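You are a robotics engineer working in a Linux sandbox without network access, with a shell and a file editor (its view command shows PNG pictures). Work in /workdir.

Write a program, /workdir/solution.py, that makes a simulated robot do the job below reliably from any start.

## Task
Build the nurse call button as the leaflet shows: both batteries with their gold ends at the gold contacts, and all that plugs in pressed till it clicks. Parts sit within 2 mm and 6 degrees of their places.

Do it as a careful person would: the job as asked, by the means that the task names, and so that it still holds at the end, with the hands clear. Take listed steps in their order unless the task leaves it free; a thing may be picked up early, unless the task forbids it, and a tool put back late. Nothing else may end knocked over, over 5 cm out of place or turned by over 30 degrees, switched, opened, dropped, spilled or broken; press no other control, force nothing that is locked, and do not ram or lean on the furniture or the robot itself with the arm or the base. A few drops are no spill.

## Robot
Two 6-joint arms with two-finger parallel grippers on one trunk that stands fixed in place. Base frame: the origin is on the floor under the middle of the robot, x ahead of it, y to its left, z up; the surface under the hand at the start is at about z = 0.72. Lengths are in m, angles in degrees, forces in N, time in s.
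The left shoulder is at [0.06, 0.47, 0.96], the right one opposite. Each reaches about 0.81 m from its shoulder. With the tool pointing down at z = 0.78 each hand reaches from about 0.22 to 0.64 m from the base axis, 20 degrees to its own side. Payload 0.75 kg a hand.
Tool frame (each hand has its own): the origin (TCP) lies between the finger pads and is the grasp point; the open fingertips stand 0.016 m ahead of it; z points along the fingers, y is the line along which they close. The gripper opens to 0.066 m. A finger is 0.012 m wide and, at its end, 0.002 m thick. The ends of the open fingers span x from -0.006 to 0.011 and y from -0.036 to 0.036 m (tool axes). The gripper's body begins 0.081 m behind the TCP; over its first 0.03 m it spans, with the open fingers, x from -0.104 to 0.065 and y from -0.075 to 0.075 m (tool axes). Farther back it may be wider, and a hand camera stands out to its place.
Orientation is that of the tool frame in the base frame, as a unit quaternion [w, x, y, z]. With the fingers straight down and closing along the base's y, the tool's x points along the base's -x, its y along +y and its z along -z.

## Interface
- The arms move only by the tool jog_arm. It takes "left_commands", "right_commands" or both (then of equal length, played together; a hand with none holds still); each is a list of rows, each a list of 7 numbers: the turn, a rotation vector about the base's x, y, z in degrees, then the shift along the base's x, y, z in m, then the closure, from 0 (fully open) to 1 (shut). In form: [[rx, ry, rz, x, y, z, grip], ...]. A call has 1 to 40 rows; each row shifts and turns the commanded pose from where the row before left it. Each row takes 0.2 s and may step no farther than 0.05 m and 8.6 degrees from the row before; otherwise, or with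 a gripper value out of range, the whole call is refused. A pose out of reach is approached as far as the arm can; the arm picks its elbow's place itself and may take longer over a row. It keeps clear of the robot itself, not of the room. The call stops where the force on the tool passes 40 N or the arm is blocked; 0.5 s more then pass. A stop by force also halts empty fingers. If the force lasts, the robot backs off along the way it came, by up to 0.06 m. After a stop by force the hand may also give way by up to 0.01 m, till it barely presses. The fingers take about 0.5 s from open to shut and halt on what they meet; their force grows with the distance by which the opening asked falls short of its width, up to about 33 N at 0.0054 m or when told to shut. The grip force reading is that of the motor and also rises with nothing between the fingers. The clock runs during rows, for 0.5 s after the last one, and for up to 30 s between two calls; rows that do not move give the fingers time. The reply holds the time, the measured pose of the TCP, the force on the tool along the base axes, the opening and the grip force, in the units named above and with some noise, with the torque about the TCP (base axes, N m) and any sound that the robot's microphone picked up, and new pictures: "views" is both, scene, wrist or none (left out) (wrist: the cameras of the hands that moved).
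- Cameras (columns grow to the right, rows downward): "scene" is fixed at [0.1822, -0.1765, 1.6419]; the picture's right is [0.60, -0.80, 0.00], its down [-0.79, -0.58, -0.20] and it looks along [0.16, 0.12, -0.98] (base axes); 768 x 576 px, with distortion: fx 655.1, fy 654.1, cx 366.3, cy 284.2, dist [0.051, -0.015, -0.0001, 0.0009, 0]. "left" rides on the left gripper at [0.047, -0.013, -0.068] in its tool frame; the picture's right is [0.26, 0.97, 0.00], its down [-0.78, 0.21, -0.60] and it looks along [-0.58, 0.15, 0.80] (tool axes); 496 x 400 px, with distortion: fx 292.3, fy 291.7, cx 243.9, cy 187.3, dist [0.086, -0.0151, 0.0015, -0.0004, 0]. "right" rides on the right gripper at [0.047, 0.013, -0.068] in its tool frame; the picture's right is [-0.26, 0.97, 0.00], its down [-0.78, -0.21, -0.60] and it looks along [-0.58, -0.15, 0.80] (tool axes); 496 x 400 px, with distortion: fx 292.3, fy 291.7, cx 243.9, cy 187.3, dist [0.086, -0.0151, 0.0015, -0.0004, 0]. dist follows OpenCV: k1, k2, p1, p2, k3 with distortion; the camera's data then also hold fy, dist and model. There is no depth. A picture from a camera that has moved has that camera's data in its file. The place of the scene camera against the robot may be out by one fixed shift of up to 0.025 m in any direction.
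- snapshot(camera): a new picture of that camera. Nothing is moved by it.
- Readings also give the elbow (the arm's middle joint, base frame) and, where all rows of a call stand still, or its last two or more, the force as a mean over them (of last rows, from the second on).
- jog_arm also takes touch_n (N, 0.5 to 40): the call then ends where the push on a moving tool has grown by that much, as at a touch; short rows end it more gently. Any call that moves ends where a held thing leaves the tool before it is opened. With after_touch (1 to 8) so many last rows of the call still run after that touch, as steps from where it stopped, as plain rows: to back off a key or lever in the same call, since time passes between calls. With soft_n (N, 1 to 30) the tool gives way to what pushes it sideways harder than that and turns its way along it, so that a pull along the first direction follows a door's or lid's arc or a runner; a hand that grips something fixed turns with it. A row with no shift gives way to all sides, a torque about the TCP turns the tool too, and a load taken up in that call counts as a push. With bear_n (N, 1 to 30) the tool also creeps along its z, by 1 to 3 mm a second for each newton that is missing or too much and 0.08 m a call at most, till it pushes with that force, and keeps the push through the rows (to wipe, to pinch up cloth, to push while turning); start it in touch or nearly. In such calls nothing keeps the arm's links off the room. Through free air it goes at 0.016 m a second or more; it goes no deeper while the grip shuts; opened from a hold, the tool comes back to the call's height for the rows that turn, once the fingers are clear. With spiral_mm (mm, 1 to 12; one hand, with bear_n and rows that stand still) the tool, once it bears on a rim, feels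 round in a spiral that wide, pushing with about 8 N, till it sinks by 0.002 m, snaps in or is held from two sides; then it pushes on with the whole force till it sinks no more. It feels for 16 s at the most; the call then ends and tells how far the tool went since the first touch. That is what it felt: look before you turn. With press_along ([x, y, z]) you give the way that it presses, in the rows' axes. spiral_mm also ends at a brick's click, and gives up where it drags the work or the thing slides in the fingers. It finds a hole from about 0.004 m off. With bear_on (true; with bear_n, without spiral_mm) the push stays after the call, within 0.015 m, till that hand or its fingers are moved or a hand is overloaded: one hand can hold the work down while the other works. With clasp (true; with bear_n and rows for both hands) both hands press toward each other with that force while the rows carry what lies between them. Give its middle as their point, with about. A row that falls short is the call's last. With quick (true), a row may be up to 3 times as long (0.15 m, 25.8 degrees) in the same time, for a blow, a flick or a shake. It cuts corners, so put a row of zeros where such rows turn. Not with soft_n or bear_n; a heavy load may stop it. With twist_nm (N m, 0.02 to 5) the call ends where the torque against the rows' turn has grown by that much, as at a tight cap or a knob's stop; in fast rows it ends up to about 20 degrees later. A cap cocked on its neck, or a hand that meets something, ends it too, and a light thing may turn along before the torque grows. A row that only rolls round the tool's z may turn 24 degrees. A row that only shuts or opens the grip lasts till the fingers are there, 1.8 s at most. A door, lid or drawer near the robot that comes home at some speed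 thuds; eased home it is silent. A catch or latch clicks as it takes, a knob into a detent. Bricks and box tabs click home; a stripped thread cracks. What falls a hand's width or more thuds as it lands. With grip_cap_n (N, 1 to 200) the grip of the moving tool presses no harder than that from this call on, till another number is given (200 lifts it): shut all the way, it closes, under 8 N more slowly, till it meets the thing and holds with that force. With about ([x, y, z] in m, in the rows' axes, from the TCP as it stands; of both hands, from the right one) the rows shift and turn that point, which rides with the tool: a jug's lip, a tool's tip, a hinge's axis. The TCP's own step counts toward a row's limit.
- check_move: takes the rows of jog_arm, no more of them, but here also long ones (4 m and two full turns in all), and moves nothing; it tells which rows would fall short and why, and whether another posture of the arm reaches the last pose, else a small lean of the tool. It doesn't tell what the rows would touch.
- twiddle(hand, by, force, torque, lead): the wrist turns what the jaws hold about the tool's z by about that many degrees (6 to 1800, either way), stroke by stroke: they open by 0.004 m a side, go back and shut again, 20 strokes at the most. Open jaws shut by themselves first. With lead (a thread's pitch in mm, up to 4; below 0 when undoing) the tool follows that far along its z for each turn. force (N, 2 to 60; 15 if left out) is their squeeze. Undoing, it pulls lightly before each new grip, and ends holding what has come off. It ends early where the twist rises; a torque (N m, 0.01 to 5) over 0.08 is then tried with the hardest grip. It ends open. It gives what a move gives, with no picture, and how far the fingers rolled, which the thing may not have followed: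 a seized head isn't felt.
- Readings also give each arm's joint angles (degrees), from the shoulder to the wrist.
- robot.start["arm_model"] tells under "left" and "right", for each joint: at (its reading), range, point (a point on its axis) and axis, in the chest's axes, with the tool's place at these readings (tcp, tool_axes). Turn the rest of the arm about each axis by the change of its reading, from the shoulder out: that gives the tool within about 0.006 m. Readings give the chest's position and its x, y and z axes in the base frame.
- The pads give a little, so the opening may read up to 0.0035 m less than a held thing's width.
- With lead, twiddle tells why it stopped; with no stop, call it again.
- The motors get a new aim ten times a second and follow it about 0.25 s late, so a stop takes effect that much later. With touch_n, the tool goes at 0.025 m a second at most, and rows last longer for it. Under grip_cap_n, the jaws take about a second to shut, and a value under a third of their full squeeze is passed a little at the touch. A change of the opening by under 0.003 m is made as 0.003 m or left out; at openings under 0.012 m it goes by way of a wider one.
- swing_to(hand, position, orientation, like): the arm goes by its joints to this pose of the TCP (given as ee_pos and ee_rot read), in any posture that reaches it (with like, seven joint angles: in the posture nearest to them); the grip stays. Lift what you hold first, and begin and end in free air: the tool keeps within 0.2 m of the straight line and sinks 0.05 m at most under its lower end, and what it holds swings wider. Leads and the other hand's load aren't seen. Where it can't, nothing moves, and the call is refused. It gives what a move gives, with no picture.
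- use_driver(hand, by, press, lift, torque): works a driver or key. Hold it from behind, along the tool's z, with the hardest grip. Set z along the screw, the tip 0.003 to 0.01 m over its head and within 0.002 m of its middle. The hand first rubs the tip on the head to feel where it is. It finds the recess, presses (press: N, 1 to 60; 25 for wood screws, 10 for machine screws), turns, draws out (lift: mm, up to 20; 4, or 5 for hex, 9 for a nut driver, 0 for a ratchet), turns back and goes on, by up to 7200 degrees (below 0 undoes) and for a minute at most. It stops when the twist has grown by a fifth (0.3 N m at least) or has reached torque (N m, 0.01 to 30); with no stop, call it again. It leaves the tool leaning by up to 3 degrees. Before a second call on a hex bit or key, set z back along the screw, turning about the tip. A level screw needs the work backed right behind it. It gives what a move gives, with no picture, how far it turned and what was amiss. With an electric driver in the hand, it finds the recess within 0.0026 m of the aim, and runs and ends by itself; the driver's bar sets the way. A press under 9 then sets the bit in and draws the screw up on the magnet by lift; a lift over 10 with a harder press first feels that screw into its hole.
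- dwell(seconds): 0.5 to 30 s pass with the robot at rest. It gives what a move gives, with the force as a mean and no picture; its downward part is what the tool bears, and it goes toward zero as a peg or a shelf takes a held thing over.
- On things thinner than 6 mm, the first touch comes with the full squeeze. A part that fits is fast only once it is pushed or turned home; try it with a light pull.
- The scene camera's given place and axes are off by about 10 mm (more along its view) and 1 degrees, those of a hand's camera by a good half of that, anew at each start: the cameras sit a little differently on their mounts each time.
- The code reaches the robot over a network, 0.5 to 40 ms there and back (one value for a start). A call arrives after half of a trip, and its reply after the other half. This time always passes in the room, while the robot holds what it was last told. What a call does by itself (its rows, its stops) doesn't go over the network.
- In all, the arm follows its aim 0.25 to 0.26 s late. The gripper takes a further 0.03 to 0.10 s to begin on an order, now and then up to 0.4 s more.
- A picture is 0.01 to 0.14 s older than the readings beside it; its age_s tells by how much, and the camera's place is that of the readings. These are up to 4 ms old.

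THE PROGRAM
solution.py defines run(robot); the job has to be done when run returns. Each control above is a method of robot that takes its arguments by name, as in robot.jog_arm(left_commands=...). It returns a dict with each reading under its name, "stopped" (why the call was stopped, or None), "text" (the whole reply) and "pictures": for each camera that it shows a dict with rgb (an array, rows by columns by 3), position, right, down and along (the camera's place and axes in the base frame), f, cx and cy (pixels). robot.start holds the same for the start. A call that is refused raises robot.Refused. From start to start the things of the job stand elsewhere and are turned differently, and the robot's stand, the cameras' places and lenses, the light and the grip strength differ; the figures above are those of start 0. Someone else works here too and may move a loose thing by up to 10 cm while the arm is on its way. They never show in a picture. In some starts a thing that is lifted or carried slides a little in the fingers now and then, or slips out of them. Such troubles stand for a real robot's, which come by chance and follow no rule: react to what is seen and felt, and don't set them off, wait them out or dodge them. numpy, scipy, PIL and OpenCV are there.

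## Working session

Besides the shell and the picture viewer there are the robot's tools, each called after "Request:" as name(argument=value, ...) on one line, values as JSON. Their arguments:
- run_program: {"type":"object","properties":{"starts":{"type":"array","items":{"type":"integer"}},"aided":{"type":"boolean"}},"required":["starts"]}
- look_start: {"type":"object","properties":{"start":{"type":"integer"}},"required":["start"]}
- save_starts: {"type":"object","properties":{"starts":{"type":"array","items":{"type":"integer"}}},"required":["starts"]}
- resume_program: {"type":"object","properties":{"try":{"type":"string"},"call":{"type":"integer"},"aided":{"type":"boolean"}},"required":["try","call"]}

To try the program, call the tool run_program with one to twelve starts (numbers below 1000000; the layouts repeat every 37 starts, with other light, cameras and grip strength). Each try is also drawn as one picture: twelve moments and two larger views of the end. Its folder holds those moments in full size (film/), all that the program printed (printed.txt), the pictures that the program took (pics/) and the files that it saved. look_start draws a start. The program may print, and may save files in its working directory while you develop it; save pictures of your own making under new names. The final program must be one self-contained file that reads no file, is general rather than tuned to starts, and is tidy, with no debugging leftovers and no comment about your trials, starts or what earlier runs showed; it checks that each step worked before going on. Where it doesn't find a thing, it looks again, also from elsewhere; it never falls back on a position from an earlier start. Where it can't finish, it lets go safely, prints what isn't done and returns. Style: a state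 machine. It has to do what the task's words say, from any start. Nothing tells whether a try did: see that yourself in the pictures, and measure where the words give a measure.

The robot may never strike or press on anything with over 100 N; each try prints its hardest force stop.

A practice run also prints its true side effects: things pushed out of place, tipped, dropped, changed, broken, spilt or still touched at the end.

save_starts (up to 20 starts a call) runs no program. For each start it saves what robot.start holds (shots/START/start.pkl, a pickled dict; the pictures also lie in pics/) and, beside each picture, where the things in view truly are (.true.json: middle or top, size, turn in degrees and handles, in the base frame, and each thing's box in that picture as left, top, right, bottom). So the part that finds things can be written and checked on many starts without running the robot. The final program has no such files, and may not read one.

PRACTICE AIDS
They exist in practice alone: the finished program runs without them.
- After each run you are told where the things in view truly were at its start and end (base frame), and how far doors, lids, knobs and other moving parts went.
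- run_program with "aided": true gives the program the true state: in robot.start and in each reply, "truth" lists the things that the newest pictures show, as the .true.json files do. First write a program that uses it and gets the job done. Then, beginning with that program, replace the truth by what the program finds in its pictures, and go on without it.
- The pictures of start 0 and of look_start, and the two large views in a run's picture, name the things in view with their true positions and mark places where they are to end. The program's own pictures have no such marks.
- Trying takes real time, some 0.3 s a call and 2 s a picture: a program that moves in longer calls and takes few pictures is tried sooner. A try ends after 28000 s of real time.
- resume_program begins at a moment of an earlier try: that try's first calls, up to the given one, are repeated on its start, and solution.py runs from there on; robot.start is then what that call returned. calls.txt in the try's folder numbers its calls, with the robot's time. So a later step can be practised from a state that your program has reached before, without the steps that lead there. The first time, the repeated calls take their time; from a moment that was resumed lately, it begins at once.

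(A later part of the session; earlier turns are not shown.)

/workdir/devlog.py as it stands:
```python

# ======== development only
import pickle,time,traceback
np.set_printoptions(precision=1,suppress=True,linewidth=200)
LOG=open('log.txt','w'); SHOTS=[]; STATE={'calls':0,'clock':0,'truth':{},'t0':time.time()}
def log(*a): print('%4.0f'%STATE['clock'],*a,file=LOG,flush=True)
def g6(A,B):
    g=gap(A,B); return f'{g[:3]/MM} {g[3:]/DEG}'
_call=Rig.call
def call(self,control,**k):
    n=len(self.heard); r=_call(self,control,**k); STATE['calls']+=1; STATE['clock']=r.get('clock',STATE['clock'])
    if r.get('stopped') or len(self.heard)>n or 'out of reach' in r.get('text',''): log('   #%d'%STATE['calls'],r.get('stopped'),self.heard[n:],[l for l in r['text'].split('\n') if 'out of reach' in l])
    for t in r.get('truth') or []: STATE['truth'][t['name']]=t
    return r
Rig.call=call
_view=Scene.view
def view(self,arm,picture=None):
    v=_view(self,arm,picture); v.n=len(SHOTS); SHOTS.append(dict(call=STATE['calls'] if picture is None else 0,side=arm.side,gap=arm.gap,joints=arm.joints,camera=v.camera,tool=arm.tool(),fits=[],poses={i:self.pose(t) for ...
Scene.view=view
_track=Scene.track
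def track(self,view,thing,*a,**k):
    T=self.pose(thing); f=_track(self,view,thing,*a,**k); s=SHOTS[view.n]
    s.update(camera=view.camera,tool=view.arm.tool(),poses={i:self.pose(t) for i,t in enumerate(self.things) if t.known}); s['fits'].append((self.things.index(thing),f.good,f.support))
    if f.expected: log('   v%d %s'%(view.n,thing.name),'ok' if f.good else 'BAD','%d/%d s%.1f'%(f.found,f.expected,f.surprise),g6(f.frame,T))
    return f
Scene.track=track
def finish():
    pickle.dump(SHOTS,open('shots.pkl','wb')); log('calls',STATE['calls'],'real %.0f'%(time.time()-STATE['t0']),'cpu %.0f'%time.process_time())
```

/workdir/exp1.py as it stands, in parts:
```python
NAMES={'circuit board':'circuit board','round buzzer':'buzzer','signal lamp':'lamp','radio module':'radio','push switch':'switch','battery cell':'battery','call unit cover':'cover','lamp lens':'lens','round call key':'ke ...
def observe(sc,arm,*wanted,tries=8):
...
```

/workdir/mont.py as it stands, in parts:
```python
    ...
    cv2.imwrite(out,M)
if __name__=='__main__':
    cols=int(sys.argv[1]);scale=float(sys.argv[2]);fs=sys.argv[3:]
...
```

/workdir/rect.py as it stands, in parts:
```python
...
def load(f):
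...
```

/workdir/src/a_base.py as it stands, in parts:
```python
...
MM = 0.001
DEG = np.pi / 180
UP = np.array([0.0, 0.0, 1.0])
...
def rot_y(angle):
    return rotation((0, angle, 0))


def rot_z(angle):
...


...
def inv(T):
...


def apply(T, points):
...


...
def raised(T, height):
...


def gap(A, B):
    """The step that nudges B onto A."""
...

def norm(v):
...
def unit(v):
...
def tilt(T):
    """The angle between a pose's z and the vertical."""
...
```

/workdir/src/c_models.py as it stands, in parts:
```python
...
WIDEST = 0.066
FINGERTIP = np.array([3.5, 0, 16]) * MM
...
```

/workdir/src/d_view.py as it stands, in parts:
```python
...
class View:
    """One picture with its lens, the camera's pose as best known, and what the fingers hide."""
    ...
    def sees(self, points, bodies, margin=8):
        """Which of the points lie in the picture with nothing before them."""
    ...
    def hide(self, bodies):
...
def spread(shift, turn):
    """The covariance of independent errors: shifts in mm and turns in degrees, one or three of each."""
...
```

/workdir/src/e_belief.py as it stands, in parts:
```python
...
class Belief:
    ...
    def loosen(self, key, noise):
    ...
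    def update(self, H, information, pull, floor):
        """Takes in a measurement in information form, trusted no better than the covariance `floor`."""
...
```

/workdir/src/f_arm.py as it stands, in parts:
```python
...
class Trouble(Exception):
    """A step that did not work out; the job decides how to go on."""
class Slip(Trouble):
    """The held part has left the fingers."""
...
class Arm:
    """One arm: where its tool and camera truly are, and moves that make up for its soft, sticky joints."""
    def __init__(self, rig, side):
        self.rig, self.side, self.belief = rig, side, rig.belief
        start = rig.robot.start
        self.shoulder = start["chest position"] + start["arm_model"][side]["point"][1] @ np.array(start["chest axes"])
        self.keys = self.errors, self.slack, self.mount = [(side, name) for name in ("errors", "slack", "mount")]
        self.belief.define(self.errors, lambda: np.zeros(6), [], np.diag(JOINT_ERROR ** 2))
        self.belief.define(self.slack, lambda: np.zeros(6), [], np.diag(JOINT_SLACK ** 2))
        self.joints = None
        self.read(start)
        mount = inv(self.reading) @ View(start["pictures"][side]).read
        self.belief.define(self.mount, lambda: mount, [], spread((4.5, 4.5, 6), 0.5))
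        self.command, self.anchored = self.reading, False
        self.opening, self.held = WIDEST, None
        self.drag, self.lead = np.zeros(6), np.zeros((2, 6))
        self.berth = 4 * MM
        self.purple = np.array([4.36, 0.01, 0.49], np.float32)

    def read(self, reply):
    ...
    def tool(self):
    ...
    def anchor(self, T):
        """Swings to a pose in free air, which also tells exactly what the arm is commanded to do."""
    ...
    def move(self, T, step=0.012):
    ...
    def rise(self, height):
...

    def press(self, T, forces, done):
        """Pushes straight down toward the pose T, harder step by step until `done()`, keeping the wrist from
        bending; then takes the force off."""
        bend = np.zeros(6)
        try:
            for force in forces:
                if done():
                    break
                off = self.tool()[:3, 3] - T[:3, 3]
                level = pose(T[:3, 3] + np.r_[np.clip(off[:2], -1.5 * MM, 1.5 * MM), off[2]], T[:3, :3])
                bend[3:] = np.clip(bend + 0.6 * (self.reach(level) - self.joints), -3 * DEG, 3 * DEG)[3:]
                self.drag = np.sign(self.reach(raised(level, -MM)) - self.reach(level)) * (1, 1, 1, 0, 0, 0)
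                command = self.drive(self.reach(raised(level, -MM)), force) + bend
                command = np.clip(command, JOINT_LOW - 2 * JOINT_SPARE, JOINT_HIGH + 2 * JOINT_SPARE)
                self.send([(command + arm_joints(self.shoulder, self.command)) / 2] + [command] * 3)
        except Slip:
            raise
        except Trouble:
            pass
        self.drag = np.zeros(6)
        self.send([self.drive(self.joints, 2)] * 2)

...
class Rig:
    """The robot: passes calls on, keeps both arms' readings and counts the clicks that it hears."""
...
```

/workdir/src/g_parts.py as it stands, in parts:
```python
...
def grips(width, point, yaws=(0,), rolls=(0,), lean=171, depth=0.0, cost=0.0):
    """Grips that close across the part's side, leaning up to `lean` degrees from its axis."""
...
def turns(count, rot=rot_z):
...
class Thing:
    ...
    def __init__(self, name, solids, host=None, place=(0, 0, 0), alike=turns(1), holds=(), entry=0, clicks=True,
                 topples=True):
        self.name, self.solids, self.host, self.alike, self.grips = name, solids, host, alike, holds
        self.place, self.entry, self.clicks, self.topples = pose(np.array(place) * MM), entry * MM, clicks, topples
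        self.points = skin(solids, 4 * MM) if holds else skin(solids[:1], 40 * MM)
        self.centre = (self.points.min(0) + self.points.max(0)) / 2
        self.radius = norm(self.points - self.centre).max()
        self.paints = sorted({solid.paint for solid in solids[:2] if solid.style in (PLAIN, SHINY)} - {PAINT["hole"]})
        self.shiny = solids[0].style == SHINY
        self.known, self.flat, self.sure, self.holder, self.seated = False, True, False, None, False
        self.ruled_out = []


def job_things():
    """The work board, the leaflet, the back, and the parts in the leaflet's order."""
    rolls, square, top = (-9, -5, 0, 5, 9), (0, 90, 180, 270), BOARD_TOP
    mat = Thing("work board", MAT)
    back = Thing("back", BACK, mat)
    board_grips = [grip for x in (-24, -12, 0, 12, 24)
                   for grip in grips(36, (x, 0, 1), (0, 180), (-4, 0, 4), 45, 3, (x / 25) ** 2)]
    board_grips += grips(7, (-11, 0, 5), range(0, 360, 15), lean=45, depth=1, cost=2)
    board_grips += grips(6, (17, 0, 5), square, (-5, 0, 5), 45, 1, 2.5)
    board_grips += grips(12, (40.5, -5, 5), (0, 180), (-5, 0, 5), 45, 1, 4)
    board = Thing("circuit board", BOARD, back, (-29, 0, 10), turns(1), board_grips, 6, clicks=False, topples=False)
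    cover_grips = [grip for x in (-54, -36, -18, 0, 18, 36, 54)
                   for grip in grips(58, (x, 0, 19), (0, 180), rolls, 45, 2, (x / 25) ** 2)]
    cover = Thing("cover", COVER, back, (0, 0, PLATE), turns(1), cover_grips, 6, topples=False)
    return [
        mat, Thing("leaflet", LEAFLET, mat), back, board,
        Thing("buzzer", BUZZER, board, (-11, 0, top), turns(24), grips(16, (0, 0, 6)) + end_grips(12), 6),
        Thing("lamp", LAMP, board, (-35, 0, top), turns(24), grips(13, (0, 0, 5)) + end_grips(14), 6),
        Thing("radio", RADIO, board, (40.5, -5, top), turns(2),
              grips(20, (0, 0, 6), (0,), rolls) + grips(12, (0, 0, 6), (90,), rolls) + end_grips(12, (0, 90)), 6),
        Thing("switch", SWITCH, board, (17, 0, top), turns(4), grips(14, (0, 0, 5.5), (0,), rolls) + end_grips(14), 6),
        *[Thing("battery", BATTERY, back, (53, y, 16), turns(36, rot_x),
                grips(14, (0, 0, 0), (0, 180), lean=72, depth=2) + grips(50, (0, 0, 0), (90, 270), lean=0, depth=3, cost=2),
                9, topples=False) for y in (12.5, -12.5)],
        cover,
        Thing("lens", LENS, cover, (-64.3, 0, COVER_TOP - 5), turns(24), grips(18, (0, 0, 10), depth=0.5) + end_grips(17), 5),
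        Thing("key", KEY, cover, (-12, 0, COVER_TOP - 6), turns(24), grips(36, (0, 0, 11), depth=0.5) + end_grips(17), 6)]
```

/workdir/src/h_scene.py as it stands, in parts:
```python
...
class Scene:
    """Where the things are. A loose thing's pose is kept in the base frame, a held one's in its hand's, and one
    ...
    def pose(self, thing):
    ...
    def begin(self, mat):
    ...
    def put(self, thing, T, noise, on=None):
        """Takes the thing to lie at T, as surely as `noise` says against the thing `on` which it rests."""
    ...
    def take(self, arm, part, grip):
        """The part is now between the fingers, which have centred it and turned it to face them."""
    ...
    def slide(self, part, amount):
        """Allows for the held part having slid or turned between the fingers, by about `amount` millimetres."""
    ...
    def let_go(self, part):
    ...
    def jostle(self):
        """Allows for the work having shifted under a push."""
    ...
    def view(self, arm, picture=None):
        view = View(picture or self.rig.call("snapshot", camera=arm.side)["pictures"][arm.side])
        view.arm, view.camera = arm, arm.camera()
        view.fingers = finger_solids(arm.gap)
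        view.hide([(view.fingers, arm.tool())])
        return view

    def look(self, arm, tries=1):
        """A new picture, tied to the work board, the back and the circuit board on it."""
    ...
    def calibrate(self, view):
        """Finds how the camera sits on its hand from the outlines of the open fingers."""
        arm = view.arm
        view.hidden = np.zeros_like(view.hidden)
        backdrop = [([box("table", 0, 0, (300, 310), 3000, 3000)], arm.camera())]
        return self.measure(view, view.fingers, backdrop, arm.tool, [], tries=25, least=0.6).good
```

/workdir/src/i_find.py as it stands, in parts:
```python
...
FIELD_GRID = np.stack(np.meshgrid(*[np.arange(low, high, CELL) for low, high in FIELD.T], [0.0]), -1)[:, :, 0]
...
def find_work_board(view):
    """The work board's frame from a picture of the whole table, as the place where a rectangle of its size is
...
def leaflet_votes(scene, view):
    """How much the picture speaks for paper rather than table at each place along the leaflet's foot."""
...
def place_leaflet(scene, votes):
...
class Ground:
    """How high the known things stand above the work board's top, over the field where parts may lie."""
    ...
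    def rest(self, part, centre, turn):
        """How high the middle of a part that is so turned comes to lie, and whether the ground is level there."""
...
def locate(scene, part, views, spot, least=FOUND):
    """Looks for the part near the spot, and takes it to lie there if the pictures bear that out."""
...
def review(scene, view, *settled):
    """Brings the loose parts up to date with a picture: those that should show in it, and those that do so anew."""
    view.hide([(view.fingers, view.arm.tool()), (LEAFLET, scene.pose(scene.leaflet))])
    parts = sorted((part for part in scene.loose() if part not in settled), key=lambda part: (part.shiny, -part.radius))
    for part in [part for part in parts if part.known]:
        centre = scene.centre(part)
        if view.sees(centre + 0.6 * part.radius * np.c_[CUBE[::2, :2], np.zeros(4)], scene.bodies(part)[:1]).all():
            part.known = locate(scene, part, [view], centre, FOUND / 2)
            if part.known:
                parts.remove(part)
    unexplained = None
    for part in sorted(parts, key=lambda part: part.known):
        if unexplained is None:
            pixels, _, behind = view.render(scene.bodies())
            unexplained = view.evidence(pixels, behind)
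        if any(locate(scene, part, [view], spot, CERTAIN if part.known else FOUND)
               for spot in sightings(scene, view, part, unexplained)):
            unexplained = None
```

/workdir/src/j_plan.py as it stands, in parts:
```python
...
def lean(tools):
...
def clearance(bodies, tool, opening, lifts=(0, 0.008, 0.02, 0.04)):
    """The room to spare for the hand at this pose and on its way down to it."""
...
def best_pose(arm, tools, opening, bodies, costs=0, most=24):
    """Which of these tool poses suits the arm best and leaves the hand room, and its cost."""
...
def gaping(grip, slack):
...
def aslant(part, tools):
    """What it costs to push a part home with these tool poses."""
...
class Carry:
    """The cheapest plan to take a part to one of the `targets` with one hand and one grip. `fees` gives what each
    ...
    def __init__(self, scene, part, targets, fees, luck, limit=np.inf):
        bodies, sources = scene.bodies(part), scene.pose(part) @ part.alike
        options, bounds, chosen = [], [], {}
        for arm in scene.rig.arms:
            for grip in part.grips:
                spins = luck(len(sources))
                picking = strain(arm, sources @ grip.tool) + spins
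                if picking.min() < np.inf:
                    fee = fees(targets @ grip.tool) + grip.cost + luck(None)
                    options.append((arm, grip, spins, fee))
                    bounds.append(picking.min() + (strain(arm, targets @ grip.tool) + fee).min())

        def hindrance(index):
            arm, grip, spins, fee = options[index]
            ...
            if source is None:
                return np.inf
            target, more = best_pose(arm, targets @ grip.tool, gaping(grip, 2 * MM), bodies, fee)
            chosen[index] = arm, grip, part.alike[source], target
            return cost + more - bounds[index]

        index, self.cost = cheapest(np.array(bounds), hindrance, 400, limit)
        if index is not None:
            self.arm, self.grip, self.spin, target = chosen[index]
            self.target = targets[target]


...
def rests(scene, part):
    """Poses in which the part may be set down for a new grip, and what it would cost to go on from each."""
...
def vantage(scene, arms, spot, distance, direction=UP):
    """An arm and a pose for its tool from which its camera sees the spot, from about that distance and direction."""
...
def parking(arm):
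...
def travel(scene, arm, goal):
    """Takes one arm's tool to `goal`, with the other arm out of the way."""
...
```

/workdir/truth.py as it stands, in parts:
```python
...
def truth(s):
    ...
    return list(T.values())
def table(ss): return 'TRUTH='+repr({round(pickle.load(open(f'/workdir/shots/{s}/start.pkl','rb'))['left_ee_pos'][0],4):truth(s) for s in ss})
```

```bash
cd /workdir && python3 - <<'E'
def sub(f,a,b):
    s=open(f).read(); assert a in s,(f,a); open(f,'w').write(s.replace(a,b))
sub('src/i_find.py',"scene.bodies(part)[:1]).all()","scene.bodies(part)).all()")
sub('src/j_plan.py','''            target, more = best_pose(arm, targets @ grip.tool, gaping(grip, 2 * MM), bodies, fee)
            chosen[index] = arm, grip, part.alike[source], target
            return cost + more - bounds[index]
''','''            chosen[index] = arm, grip, part.alike[source]
            return cost + best_pose(arm, targets @ grip.tool, gaping(grip, 2 * MM), bodies, fee)[1] - bounds[index]
''')
sub('src/j_plan.py','''        if index is not None:
            self.arm, self.grip, self.spin, target = chosen[index]
            self.target = targets[target]
''','''        self.arm, self.grip, self.spin = chosen.get(index, (None,) * 3)
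''')
sub('src/f_arm.py','''    def press(self, T, forces, done):
        """Pushes straight down toward the pose T, harder step by step until `done()`, keeping the wrist from
        bending; then takes the force off."""
        bend = np.zeros(6)
        try:
''','''    def press(self, T, forces, done):
        """Goes down to the pose T and pushes on, harder step by step until `done()`, keeping the wrist from
        bending; then takes the force off."""
        bend = np.zeros(6)
        try:
            self.move(T, 0.003)
''')
sub('src/f_arm.py','''        self.berth = 4 * MM
''','''        self.berth, self.calibrations = 4 * MM, 0
''')
sub('src/h_scene.py','''        view.hide([(view.fingers, arm.tool())])
        return view
''','''        if arm.calibrations < 3 and arm.opening == WIDEST:
            arm.calibrations += self.calibrate(view)
        view.hide([(view.fingers, arm.tool())])
        return view
''')
sub('src/h_scene.py','''        view.hidden = np.zeros_like(view.hidden)
''','')
sub('src/g_parts.py','turns(1), cover_grips, 6,','turns(1), cover_grips, 16,')
sub('src/g_parts.py','''                9, topples=False)''','''                11.5, topples=False)''')
sub('src/g_parts.py','''        self.ruled_out = []''','''        self.clicked, self.ruled_out = False, []''')
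open('src/k_job.py','w').write('''

# ---------------------------------------------------------------- the job

MOST_SETBACKS = 14
GRIP_FORCES, FINGERTIP_FORCES = (4, 8, 12, 16, 19, 22, 25, 27), (5, 10, 15, 20, 24, 28, 31, 34)
PRESS_OPENING = 8 * MM


class Job:
    """The state machine. Each state is a method that returns the next one; any Trouble leads to `recover`."""

    def __init__(self, robot):
        self.rig = Rig(robot)
        self.scene, self.random = Scene(self.rig), np.random.default_rng(0)
        self.arm, self.part, self.grip, self.target, self.direct = self.rig.arms[0], None, None, None, True
        self.setbacks = self.relays = self.misses = self.presses = 0
        self.surveyed = False

    def run(self):
        state = self.get_ready
        while state:
            try:
                state = state()
            except Trouble as trouble:
                print(f"Setback: {trouble}.")
                self.setbacks += 1
                if isinstance(trouble, Slip) and self.arm.held:
                    self.lose()
                state = self.recover if self.setbacks <= MOST_SETBACKS else self.finish

    # ---- states

    def get_ready(self):
        for arm in self.rig.arms:
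            self.scene.view(arm, self.rig.robot.start["pictures"][arm.side])
            arm.anchor(parking(arm))
        return self.find_board

    def find_board(self):
        camera = ("scene", "left", "right")[self.setbacks % 3]
        mat = find_work_board(View(self.rig.call("snapshot", camera=camera)["pictures"][camera]))
        if mat is None:
            raise Trouble(f"the {camera} camera does not show the work board")
        self.scene.begin(mat)
        return self.survey

    def survey(self):
        """Each hand looks over its half of the work board, which also shows how its joint readings err."""
        scene, votes = self.scene, 0
        for arm, side in zip(self.rig.arms, (-1, 1)):
            tied = 0
            for x, y, distance in ((0.2, -0.05, 0.29), (0.1, -0.11, 0.24), (0.02, 0, 0.19)):
                view = self.observe(apply(scene.pose(scene.mat), (side * x, y, 0)), distance, arms=[arm], tries=30)
                if any(view.tied):
                    tied, votes = tied + 1, votes + leaflet_votes(scene, view)
                    place_leaflet(scene, votes)
                    review(scene, view)
            if not tied:
                raise Trouble(f"the {arm.side} hand does not find the work board")
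        self.surveyed = True
        return self.next_part

    def next_part(self):
        part = next((part for part in self.scene.parts if not part.seated), None)
        if part is not self.part:
            self.part, self.setbacks, self.relays, self.presses = part, 0, 0, 0
        return self.finish if part is None else self.examine if part.known else self.search

    def search(self):
        """Looks over the field for the part, first round the place where it last was."""
        scene, part = self.scene, self.part
        grid = apply(scene.pose(scene.mat), FIELD_GRID[5::10, 5::10])
        unseen = np.ones(grid.shape[:2])
        if part in scene.belief.value:
            unseen += 8 * np.exp(-(norm(grid - scene.centre(part)) / 0.1) ** 2)
        for _ in range(7):
            best = cv2.GaussianBlur(unseen, (0, 0), 3, borderType=cv2.BORDER_CONSTANT).argmax()
            view = self.observe(grid.reshape(-1, 3)[best], 0.21, self.askew(0.25))
            review(scene, view)
            if part.known:
                return self.examine
            unseen[view.sees(grid.reshape(-1, 3), scene.bodies(), 25).reshape(unseen.shape)] *= 0.05
        part.ruled_out.clear()
        self.setbacks += 2
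        raise Trouble(f"the {part.name} is nowhere to be seen")

    def examine(self):
        """Looks at the part from nearby, and from two more sides where its attitude is not plain."""
        scene, part = self.scene, self.part
        spot, distance = scene.centre(part), 0.125 + part.radius
        views = [self.observe(spot, distance, self.askew(0.12 * min(self.setbacks, 3)))]
        if not locate(scene, part, views, spot):
            part.known = False
            part.ruled_out.append(spot)
            review(scene, views[0])
            raise Trouble(f"the {part.name} is not where it was")
        review(scene, views[0], part)
        T = scene.pose(part)
        if part.shiny or not part.sure or tilt(T) > 20 * DEG:
            axis = unit(T[:3, 2 if tilt(T) > 20 * DEG and tilt(T) < 160 * DEG else 0] * (1, 1, 0))
            views += [self.observe(scene.centre(part), distance, UP + side * 0.85 * axis) for side in (-1, 1)]
            if not locate(scene, part, views, scene.centre(part)):
                raise Trouble(f"it is not clear how the {part.name} lies")
        scene.track(views[-1], part)
        return self.decide

    def decide(self):
        """Is the part home, in its place but not yet pushed home, or still to be fetched?"""
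        part = self.part
        aside, height, angle = self.offset()
        if part.clicked and aside < 6 * MM and height < 5 * MM:
            part.seated = height < 2.5 * MM or self.presses > 0
        elif not part.clicks:
            part.seated = aside < 1.6 * MM and height < 2 * MM and angle < 4 * DEG
        elif aside < 3 * MM and height < 5 * MM and angle < 15 * DEG:
            part.seated = self.presses >= 4
        else:
            return self.plan
        return self.next_part if part.seated else self.press if part.clicks else self.plan

    def plan(self):
        """Chooses hand and grip: straight to the part's place, or by way of a rest where it can be taken anew."""
        scene, part = self.scene, self.part
        luck = functools.partial(self.random.exponential, 0.4 * min(self.setbacks, 5))
        doubt, detour = 0 if part.flat else 2.5, 2 + 4 * self.relays
        carry = Carry(scene, part, scene.seat(part) @ part.alike, lambda tools: aslant(part, tools) + doubt, luck)
        self.direct = True
        if carry.cost > detour + 3:
            targets, fees = rests(scene, part)
            relay = Carry(scene, part, targets, lambda tools: fees + detour, luck, carry.cost)
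            if relay.arm:
                carry, self.direct = relay, False
        if not carry.arm:
            raise Trouble(f"no hand can take the {part.name} as it lies")
        self.arm, self.grip, self.misses = carry.arm, carry.grip, 0
        scene.belief.value[part] = scene.pose(part) @ carry.spin
        return self.pick

    def pick(self):
        scene, part, arm, grip = self.scene, self.part, self.arm, self.grip

        def above(height):
            return raised(scene.pose(part) @ grip.tool, height)

        top = apply(scene.pose(part), part.points)[:, 2].max() - apply(above(0), FINGERTIP)[2]
        arm.opening = WIDEST
        travel(scene, arm, above(top + 0.035))
        self.watch()
        openings = [gaping(grip, slack * MM) for slack in (7, 5, 3.5)]
        arm.opening = next((o for o in openings if clearance(scene.bodies(part), above(0), o) > MM), openings[-1])
        arm.move(above(top + 0.007))
        self.watch()
        arm.settle(above(top + 0.003), 0.9 * MM)
        arm.move(above(0), 0.004)
        if norm(arm.settle(above(0), 0.6 * MM, 5)) > 3 * MM:
            raise Trouble(f"the fingers do not get round the {part.name}")
        arm.grip(max(grip.width - 7 * MM, 0))
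        scene.take(arm, part, grip)
        if not self.holding():
            self.release()
            raise Trouble(f"the fingers did not close on the {part.name} as they should")
        arm.rise(0.03)
        return self.deliver

    def deliver(self):
        """Chooses where the part goes, as it now sits in the hand."""
        scene, part, arm = self.scene, self.part, self.arm
        self.watch()
        hold, opening, bodies = inv(scene.belief.value[part]), gaping(self.grip, 0.5 * MM), scene.bodies(part)
        if self.direct and self.misses < 3:
            tools = scene.seat(part) @ part.alike @ hold
            index, _ = best_pose(arm, tools, opening, bodies, aslant(part, tools))
            if index is not None:
                self.target = part.alike[index]
                return self.insert
        targets, fees = rests(scene, part)
        index, _ = best_pose(arm, targets @ hold, gaping(self.grip, 2 * MM), bodies, fees, 400)
        if index is None:
            raise Trouble(f"there is no place to set the {part.name} down")
        self.target = inv(scene.pose(scene.mat)) @ targets[index]
        return self.set_down

    def set_down(self):
        scene, arm = self.scene, self.arm

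        def above(height):
            return raised(scene.pose(scene.mat) @ self.target, height) @ inv(scene.belief.value[self.part])

        travel(scene, arm, above(0.015))
        self.watch()
        arm.settle(above(0.004), MM, 3)
        arm.press(above(0), (2,), lambda: False)
        self.release()
        self.relays += 1
        self.setbacks += 1
        return self.examine

    def insert(self):
        scene, part, arm = self.scene, self.part, self.arm
        shift = pose(self.askew(0.5 * MM * (self.misses > 0)) - UP)

        def above(height):
            return shift @ raised(scene.seat(part) @ self.target, height) @ inv(scene.belief.value[part])

        if not self.misses:
            travel(scene, arm, above(part.entry + 0.028))
            self.watch()
        arm.move(above(part.entry + 0.005), 0.006)
        self.watch()
        if norm(arm.settle(above(part.entry + 1.2 * MM), 0.35 * MM)[:2]) > 2.5 * MM:
            raise Trouble(f"the {part.name} cannot be lined up with its place")
        self.push(above(min(part.entry - 2.5 * MM, 3.5 * MM) * part.clicks), GRIP_FORCES if part.clicks else (3, 6))
        if not part.clicked:
            self.watch()
            if self.offset()[1] > (4.5 if part.clicks else 3) * MM:
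                self.misses += 1
                raise Trouble(f"the {part.name} did not go in")
        self.release()
        return self.check

    def press(self):
        """Pushes the part home with the fingertips."""
        scene, part = self.scene, self.part
        x = (0, 0.55, -0.45)[self.presses % 3] * part.radius * (not part.topples)
        top = part.points[norm(part.points[:, :2]) > 0.49 * PRESS_OPENING, 2].max()
        touches = np.array([grip.tool for grip in grips(0, (x / MM, 0, top / MM), range(0, 360, 15), lean=54)])
        tools, bodies = scene.seat(part) @ touches, scene.bodies(part)
        (index, _), arm = min(((best_pose(arm, tools, PRESS_OPENING, bodies, aslant(part, tools), 200), arm)
                               for arm in self.rig.arms), key=lambda option: option[0][1])
        self.presses += 1
        if index is None:
            raise Trouble(f"no hand can press the {part.name}")
        height = max(self.offset()[1], 0)
        self.arm, arm.opening = arm, PRESS_OPENING
        travel(scene, arm, raised(tools[index], height + 0.015))
        scene.look(arm)
        arm.settle(raised(scene.seat(part) @ touches[index], height + 0.005), 0.6 * MM)
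        self.push(scene.seat(part) @ touches[index], FINGERTIP_FORCES)
        arm.rise(0.03)
        return self.check

    def check(self):
        """Looks whether the part that the hand has just left sits in its place."""
        scene, part, arm = self.scene, self.part, self.arm
        arm.grip(WIDEST, 0.03)
        height = 0 if part.clicked or not part.clicks else np.clip(self.offset()[1], 0, part.entry)
        scene.put(part, raised(scene.seat(part), height), spread((0.6, 0.6, 2), 1.5), part.host)
        part.flat = part.sure = False
        return self.decide if scene.track(scene.look(arm), part, 10).good else self.examine

    def recover(self):
        """Gets the hand clear of the work and takes the job up again."""
        if not self.surveyed:
            return self.get_ready
        arm = self.arm
        low = self.scene.pose(self.scene.mat)[2, 3] + 0.06 - apply(arm.tool(), FINGERTIP)[2]
        if low > 0:
            arm.rise(min(low, 0.015) if arm.held else low)
        return self.deliver if arm.held else self.next_part

    def finish(self):
        for step in (self.put_away, *[functools.partial(park, self.scene, arm) for arm in self.rig.arms]):
            for _ in range(3 * self.surveyed):
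                try:
                    step()
                    break
                except Trouble as trouble:
                    print(f"Setback: {trouble}.")
        left = [part.name for part in self.scene.parts if not part.seated]
        silent = [part.name for part in self.scene.parts if part.seated and part.clicks and not part.clicked]
        print(f"Not done: {', '.join(left)} not fitted." if left else "The call button is built.")
        if silent:
            print(f"Not sure: no click was heard from {', '.join(silent)}.")

    # ---- steps that the states share

    def observe(self, spot, distance, direction=UP, arms=None, tries=4):
        self.arm, tool = vantage(self.scene, arms or self.rig.arms, spot, distance, direction)
        self.arm.opening = WIDEST
        travel(self.scene, self.arm, tool)
        return self.scene.survey(self.arm, tries)

    def askew(self, amount):
        return UP + self.random.normal(0, amount, 3) * (1, 1, 0)

    def watch(self):
        """Looks where the part is now, before the fingers or between them."""
        scene, part = self.scene, self.part
        if part.holder and not self.holding(4 * MM):
            raise Slip(f"the {part.name} is no longer in the hand")
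        view = scene.look(self.arm)
        for amount in (0.7, 4):
            if part.holder:
                scene.slide(part, amount)
            else:
                scene.belief.loosen(part, spread((amount, amount, amount / 3), (0, 0, amount)))
            if scene.track(view, part, 10).good:
                return
        if not part.holder:
            raise Trouble(f"the {part.name} is not where it was")

    def holding(self, tolerance=2.2 * MM):
        return abs(self.arm.gap + 1.1 * MM - self.grip.width) < tolerance

    def offset(self):
        """How far the part is beside and above its place, and how far it is turned from it."""
        part, T = self.part, self.scene.pose(self.part)
        seats = self.scene.seat(part) @ part.alike
        seat = seats[np.argmax((seats[:, :3, :3] * T[:3, :3]).sum((1, 2)))]
        shift, turn = apply(T, part.centre) - apply(seat, part.centre), gap(T, seat)[3:]
        return norm(shift[:2]), shift[2], norm(turn * (1, 1, len(part.alike) < 24) * (len(part.alike) != 36, 1, 1))

    def push(self, T, forces):
        clicks = self.rig.clicks
        try:
            self.arm.press(T, forces, lambda: self.rig.clicks > clicks)
        finally:
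            self.part.clicked |= self.rig.clicks > clicks
            self.scene.jostle()

    def release(self):
        self.scene.let_go(self.part)
        self.arm.grip(gaping(self.grip, 2.5 * MM))
        self.arm.rise(0.032)

    def lose(self):
        """Takes a part that has left the fingers to lie below them."""
        scene, part = self.scene, self.part
        centre, turn = scene.centre(part), scene.pose(part)[:3, :3]
        centre[2] = min(centre[2], Ground(scene, part).rest(part, centre, turn)[0])
        scene.put(part, pose(centre - turn @ part.centre, turn), spread(5, 5))

    def put_away(self):
        if self.arm.held:
            self.direct = False
            self.deliver()()


def run(robot):
    Job(robot).run()
''')
open('devlog.py','w').write('''

# ======== development only
import pickle,time,traceback,copy
np.set_printoptions(precision=1,suppress=True,linewidth=200)
LOG=open('log.txt','w'); SHOTS=[]; IDS=[]; STATE={'calls':0,'clock':0,'truth':{},'t0':time.time(),'setbacks':[]}
NAMES={'circuit board':'circuit board','round buzzer':'buzzer','signal lamp':'lamp','radio module':'radio','push switch':'switch','battery cell':'battery','call unit cover':'cover','lamp lens':'lens','round call key':'key','call unit back':'back','call button leaflet':'leaflet'}
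def log(*a): __builtins__['print']('%4.0f'%STATE['clock'],*a,file=LOG,flush=True) if isinstance(__builtins__,dict) else __builtins__.print('%4.0f'%STATE['clock'],*a,file=LOG,flush=True)
import builtins
def print(*a):
    log('PRINT',*a)
    if not a[0].startswith('Setback'): builtins.print(*a)
    else: STATE['setbacks'].append(a[0])
def g6(A,B):
    g=gap(A,B); return f'{g[:3]/MM} {g[3:]/DEG}'
_call=Rig.call
def call(self,control,**k):
    r=_call(self,control,**k); STATE['calls']+=1; STATE['clock']=r.get('clock',STATE['clock']); STATE['reply']=r
    if r.get('stopped') or r.get('heard') or 'out of reach' in r.get('text',''): log('   #%d'%STATE['calls'],r.get('stopped'),r.get('heard'),[l[:200] for l in r['text'].split('\\n') if 'out of reach' in l])
    T=r.get('truth') or []
    for n in {t['name'] for t in T}: STATE['truth'][NAMES.get(n,n)]=[{k:v for k,v in t.items() if k!='box'} for t in T if t['name']==n]
    return r
Rig.call=call
def vs_truth(sc,part,T=None):
    tr=STATE['truth']; T=sc.pose(part) if T is None else T; c=apply(inv(sc.pose(sc.back)),apply(T,part.centre)); M=inv(sc.pose(sc.back))@T
    s='U%s tilt %.0f yaw %.0f'%(c/MM,tilt(M)/DEG,np.arctan2(M[1,0],M[0,0])/DEG)
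    if part.name in tr and 'back' in tr:
        b=tr['back'][0]; U=pose((*b['centre'][:2],.729),rot_z(b['yaw']*DEG)); t=min(tr[part.name],key=lambda t:norm(apply(inv(U),t['centre'])-c))
        s+=' | err %s tilt %s yaw %.0f'%((c-apply(inv(U),t['centre']))/MM,t['tilt'],(t['yaw']-b['yaw']+180)%360-180)
    return s
def snap(sc): return dict(poses={i:sc.pose(t) for i,t in enumerate(sc.things) if t.known},seated=[i for i,t in enumerate(sc.things) if t.seated])
_view=Scene.view
def view(self,arm,picture=None):
    v=_view(self,arm,picture); v.n=len(SHOTS); SHOTS.append(dict(call=STATE['calls'] if picture is None else 0,side=arm.side,gap=arm.gap,joints=arm.joints,camera=v.camera,tool=arm.tool(),fits=[],purple=arm.purple,truth=dict(STATE['truth']),**snap(self))); return v
Scene.view=view
_cal=Scene.calibrate
def cal(self,view):
    g=_cal(self,view); log('   fingers',view.arm.side,g); return g
Scene.calibrate=cal
_track=Scene.track
def track(self,view,thing,*a,**k):
    T=self.pose(thing); f=_track(self,view,thing,*a,**k); s=SHOTS[view.n]
    s.update(camera=view.camera,tool=view.arm.tool(),**snap(self)); s['fits'].append((self.things.index(thing),f.good,f.support))
    if f.expected: log('   v%d %s'%(view.n,thing.name),'ok' if f.good else 'BAD','%d/%d s%.1f'%(f.found,f.expected,f.surprise),g6(f.frame,T))
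    return f
Scene.track=track
_identify=identify
def identify(scene,part,views,spot):
    t=time.process_time(); g=_identify(scene,part,views,spot)
    IDS.append(dict(part=scene.things.index(part),views=[(v.n,v.local) for v in views],spot=spot,truth=dict(STATE['truth']),merit=g and g.merit,pose=g and g.pose,**snap(scene)))
    log('    id%d'%(len(IDS)-1),part.name,[v.n for v in views],'none' if g is None else 'merit %.2f odd %.2f sure %d %s'%(g.merit,g.oddness,g.sure,vs_truth(scene,part,g.pose)),'%.1fs'%(time.process_time()-t)); return g
_settle=Arm.settle
def settle(self,T,*a,**k):
    e0=apply(T,FINGERTIP)-apply(self.tool(),FINGERTIP); c=STATE['calls']; m=_settle(self,T,*a,**k); log('   settle',e0/MM,'->',m/MM,gap(T,self.tool())[3:]/DEG,STATE['calls']-c); return m
Arm.settle=settle
_press=Arm.press
def press(self,T,forces,done):
    it=iter(forces); f0=np.array(STATE['reply'].get(self.side+'_force',np.zeros(3)))
    def d():
        log('     push',next(it,None),g6(self.tool()@pose(FINGERTIP),T@pose(FINGERTIP)),'F',np.array(STATE['reply'][self.side+'_force']),'gap %.1f'%(self.gap/MM)); return done()
    _press(self,T,forces,d); d()
Arm.press=press
_carry=Carry.__init__
def carry(self,scene,part,targets,*a):
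    t=time.process_time(); _carry(self,scene,part,targets,*a); g=self.grip
    log('   carry',len(targets),'cost %.1f'%self.cost,self.arm and (self.arm.side,'w%.0f'%(g.width/MM),'z in part',g.tool[:3,2],'lean at pick %.0f'%(lean(scene.pose(part)@self.spin@g.tool)/DEG)),'%.1fs'%(time.process_time()-t))
Carry.__init__=carry
def wrap(name):
    f=getattr(Job,name)
    def g(self):
        p=self.part; log('==' if name in('next_part','finish') else '-',name,p and p.name,self.arm.side,'#%d'%STATE['calls'],'cpu %.0f'%time.process_time(),vs_truth(self.scene,p) if p and p.known and name in('decide','deliver') else '',np.array(self.offset())/(MM,MM,DEG) if name=='decide' else '',g6(self.scene.belief.value[p]@self.grip.tool@pose(FINGERTIP),pose(FINGERTIP)) if p and p.holder else ''); return f(self)
    setattr(Job,name,g)
for n in 'get_ready find_board survey next_part search examine decide plan pick deliver set_down insert press check recover finish'.split(): wrap(n)
def dump():
    pickle.dump((SHOTS,IDS),open('shots.pkl','wb')); m='calls %d pics %d real %.0f cpu %.0f setbacks %d'%(STATE['calls'],len(SHOTS),time.time()-STATE['t0'],time.process_time(),len(STATE['setbacks'])); log(m); builtins.print(m)
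def run(robot):
    try: Job(robot).run()
    except Exception: log(traceback.format_exc()); builtins.print('CRASH',traceback.format_exc()[-300:])
    dump()
''')
E
sed -i 's/^def log(\*a): __builtins__.*/def log(*a): builtins.print("%4.0f"%STATE["clock"],*a,file=LOG,flush=True)/' devlog.py
cat > t2.py <<'E'
exec(open('dev.py').read())
from truth import truth
NAMES={'circuit board':'circuit board','round buzzer':'buzzer','signal lamp':'lamp','radio module':'radio','push switch':'switch','battery cell':'battery','call unit cover':'cover','lamp lens':'lens','round call key':'key'}
class R: pass
def setup(s):
    r=R(); r.start=pickle.load(open(f'shots/{s}/start.pkl','rb')); job=Job(r); sc=job.scene; T=truth(s); b=[t for t in T if 'back' in t['name']][0]
    U=pose((*b['centre'][:2],.729),rot_z(b['yaw']*DEG)); sc.begin(U)
    for t in T:
        if 'leaflet' in t['name']: sc.leaflet.place=pose(apply(inv(U),t['centre'])*(1,1,0))
        if t['name'] in NAMES:
            p=[p for p in sc.parts if p.name==NAMES[t['name']] and not p.known][0]; tl=t['tilt'] if p.name!='battery' else 0
            sc.put(p,pose(t['centre'],rot_z(t['yaw']*DEG)@rot_y(tl*DEG))@pose(-p.centre),spread(1,1)); p.flat=tl%90<3
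    return job
if __name__=='__main__':
  for s in map(int,sys.argv[1:]):
    job=setup(s); sc=job.scene; out=[]; t0=time.time(); luck=functools.partial(job.random.exponential,0)
    for p in sc.parts:
        if p.known:
            c=Carry(sc,p,sc.seat(p)@p.alike,lambda tools:aslant(p,tools)+2.5*(not p.flat),luck); o=p.name[:4]+('*' if tilt(sc.pose(p))>.1 else '')+(' --' if not c.arm else ' %s%d %.0f'%(c.arm.side[0],lean(c.grip.tool)/DEG,c.cost))
            if c.cost>5:
                tg,fees=rests(sc,p); r=Carry(sc,p,tg,lambda t:fees+2,luck,c.cost)
                if r.arm: o+=' R%s %.0f'%(r.arm.side[0],r.cost)
            out.append(o)
        sc.put(p,sc.seat(p),spread(1,1)); p.seated=True
    print(s,' | '.join(out),'%.0fs'%(time.time()-t0),flush=True)
E
timeout 500 python3 t2.py 0 1 7
```

```text
0 circ l36 8 Rl 5 | buzz r8 1 | lamp r0 0 | radi r27 9 Rl 3 | swit r18 2 | batt r0 0 | batt r0 0 | cove r0 0 | lens r0 0 | key r0 0 36s
1 circ -- Rl 8 | buzz r8 1 | lamp r27 7 Rl 3 | radi* r8 7 Rr 6 | swit r8 2 | batt r0 0 | batt r0 0 | cove r0 0 | lens r8 1 | key r0 0 16s
7 circ l27 5 | buzz l18 3 | lamp* l36 24 Rl 12 | radi* -- Rl 34 | swit l27 11 | batt r18 7 | batt r8 3 | cove l27 8 | lens l18 2 | key r36 11 Rr 8 8s
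```

```bash
cd /workdir && cat > probe1.py <<'E'
def run(robot):
    try:
        job=Job(robot); s=job.get_ready
        for _ in range(3): s=s()
        sc=job.scene; log('leaflet',sc.leaflet.place[:3,3]/MM,STATE['truth'].get('leaflet'),STATE['truth'].get('back'))
        for p in sc.parts: log('SURVEY',p.name,vs_truth(sc,p) if p.known else 'UNKNOWN')
        for p in sc.parts:
            job.part=p
            for k in range(3):
                try:
                    if not p.known: job.search()
                    job.examine(); break
                except Trouble as e: log('TROUBLE',e)
            log('EXAM',p.name,vs_truth(sc,p) if p.known else 'UNKNOWN')
    except Exception: log(traceback.format_exc()); builtins.print('CRASH',traceback.format_exc()[-300:])
    dump()
E
cat src/[a-y]_*.py devlog.py probe1.py > solution.py; python3 -c "
import os; os.chdir('/tmp'); exec(open('/workdir/solution.py').read())"
```

```text
(no output)
```

Request:
run_program(starts=[7], aided=true)

```text
start 7: the program ran to its end; ended at 206 s after 69 calls; force stops 0; side effects: none; picture: runs/012_start7/film.png
truly, at the start (base frame, m): circuit board middle [0.595, 0.2, 0.741], turned -90.0 degrees; signal lamp middle [0.388, 0.337, 0.726], turned -130.0 degrees; round buzzer middle [0.492, 0.127, 0.735], turned -124.0 degrees; push switch middle [0.505, 0.169, 0.736], turned 130.0 degrees; radio module middle [0.361, 0.253, 0.726], turned 12.0 degrees; battery cell middle [0.532, -0.12, 0.736], turned -138.0 degrees; battery cell middle [0.385, -0.215, 0.736], turned 15.0 degrees; call unit cover middle [0.44, 0.015, 0.742], turned -90.0 degrees; round call key middle [0.566, -0.223, 0.737], turned 75.0 degrees; lamp lens middle [0.377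, 0.044, 0.737], turned 95.0 degrees; purple work board middle [0.51, 0.015, 0.728], turned -90.0 degrees; call unit back middle [0.56, 0.015, 0.739], turned -90.0 degrees; call button leaflet middle [0.745, 0.015, 0.853], turned -90.0 degrees
truly, at the end (base frame, m): circuit board middle [0.595, 0.2, 0.741], turned -90.0 degrees; signal lamp middle [0.388, 0.337, 0.726], turned -130.0 degrees; round buzzer middle [0.492, 0.127, 0.735], turned -124.0 degrees; push switch middle [0.505, 0.169, 0.736], turned 130.0 degrees; radio module middle [0.361, 0.253, 0.726], turned 12.0 degrees; battery cell middle [0.532, -0.12, 0.736], turned -138.0 degrees; battery cell middle [0.385, -0.215, 0.736], turned 15.0 degrees; call unit cover middle [0.44, 0.015, 0.742], turned -90.0 degrees; round call key middle [0.566, -0.223, 0.737], turned 75.0 degrees; lamp lens middle [0.377, 0.044, 0.737], turned 95.0 degrees; call unit back middle [0.56, 0.015, 0.739], turned -90.0 degrees; purple work board middle [0.51, 0.015, 0.728], turned -90.0 degrees; call button leaflet middle [0.745, 0.015, 0.853], turned -90.0 degrees
calls 69 pics 31 real 175 cpu 39 setbacks 0
```

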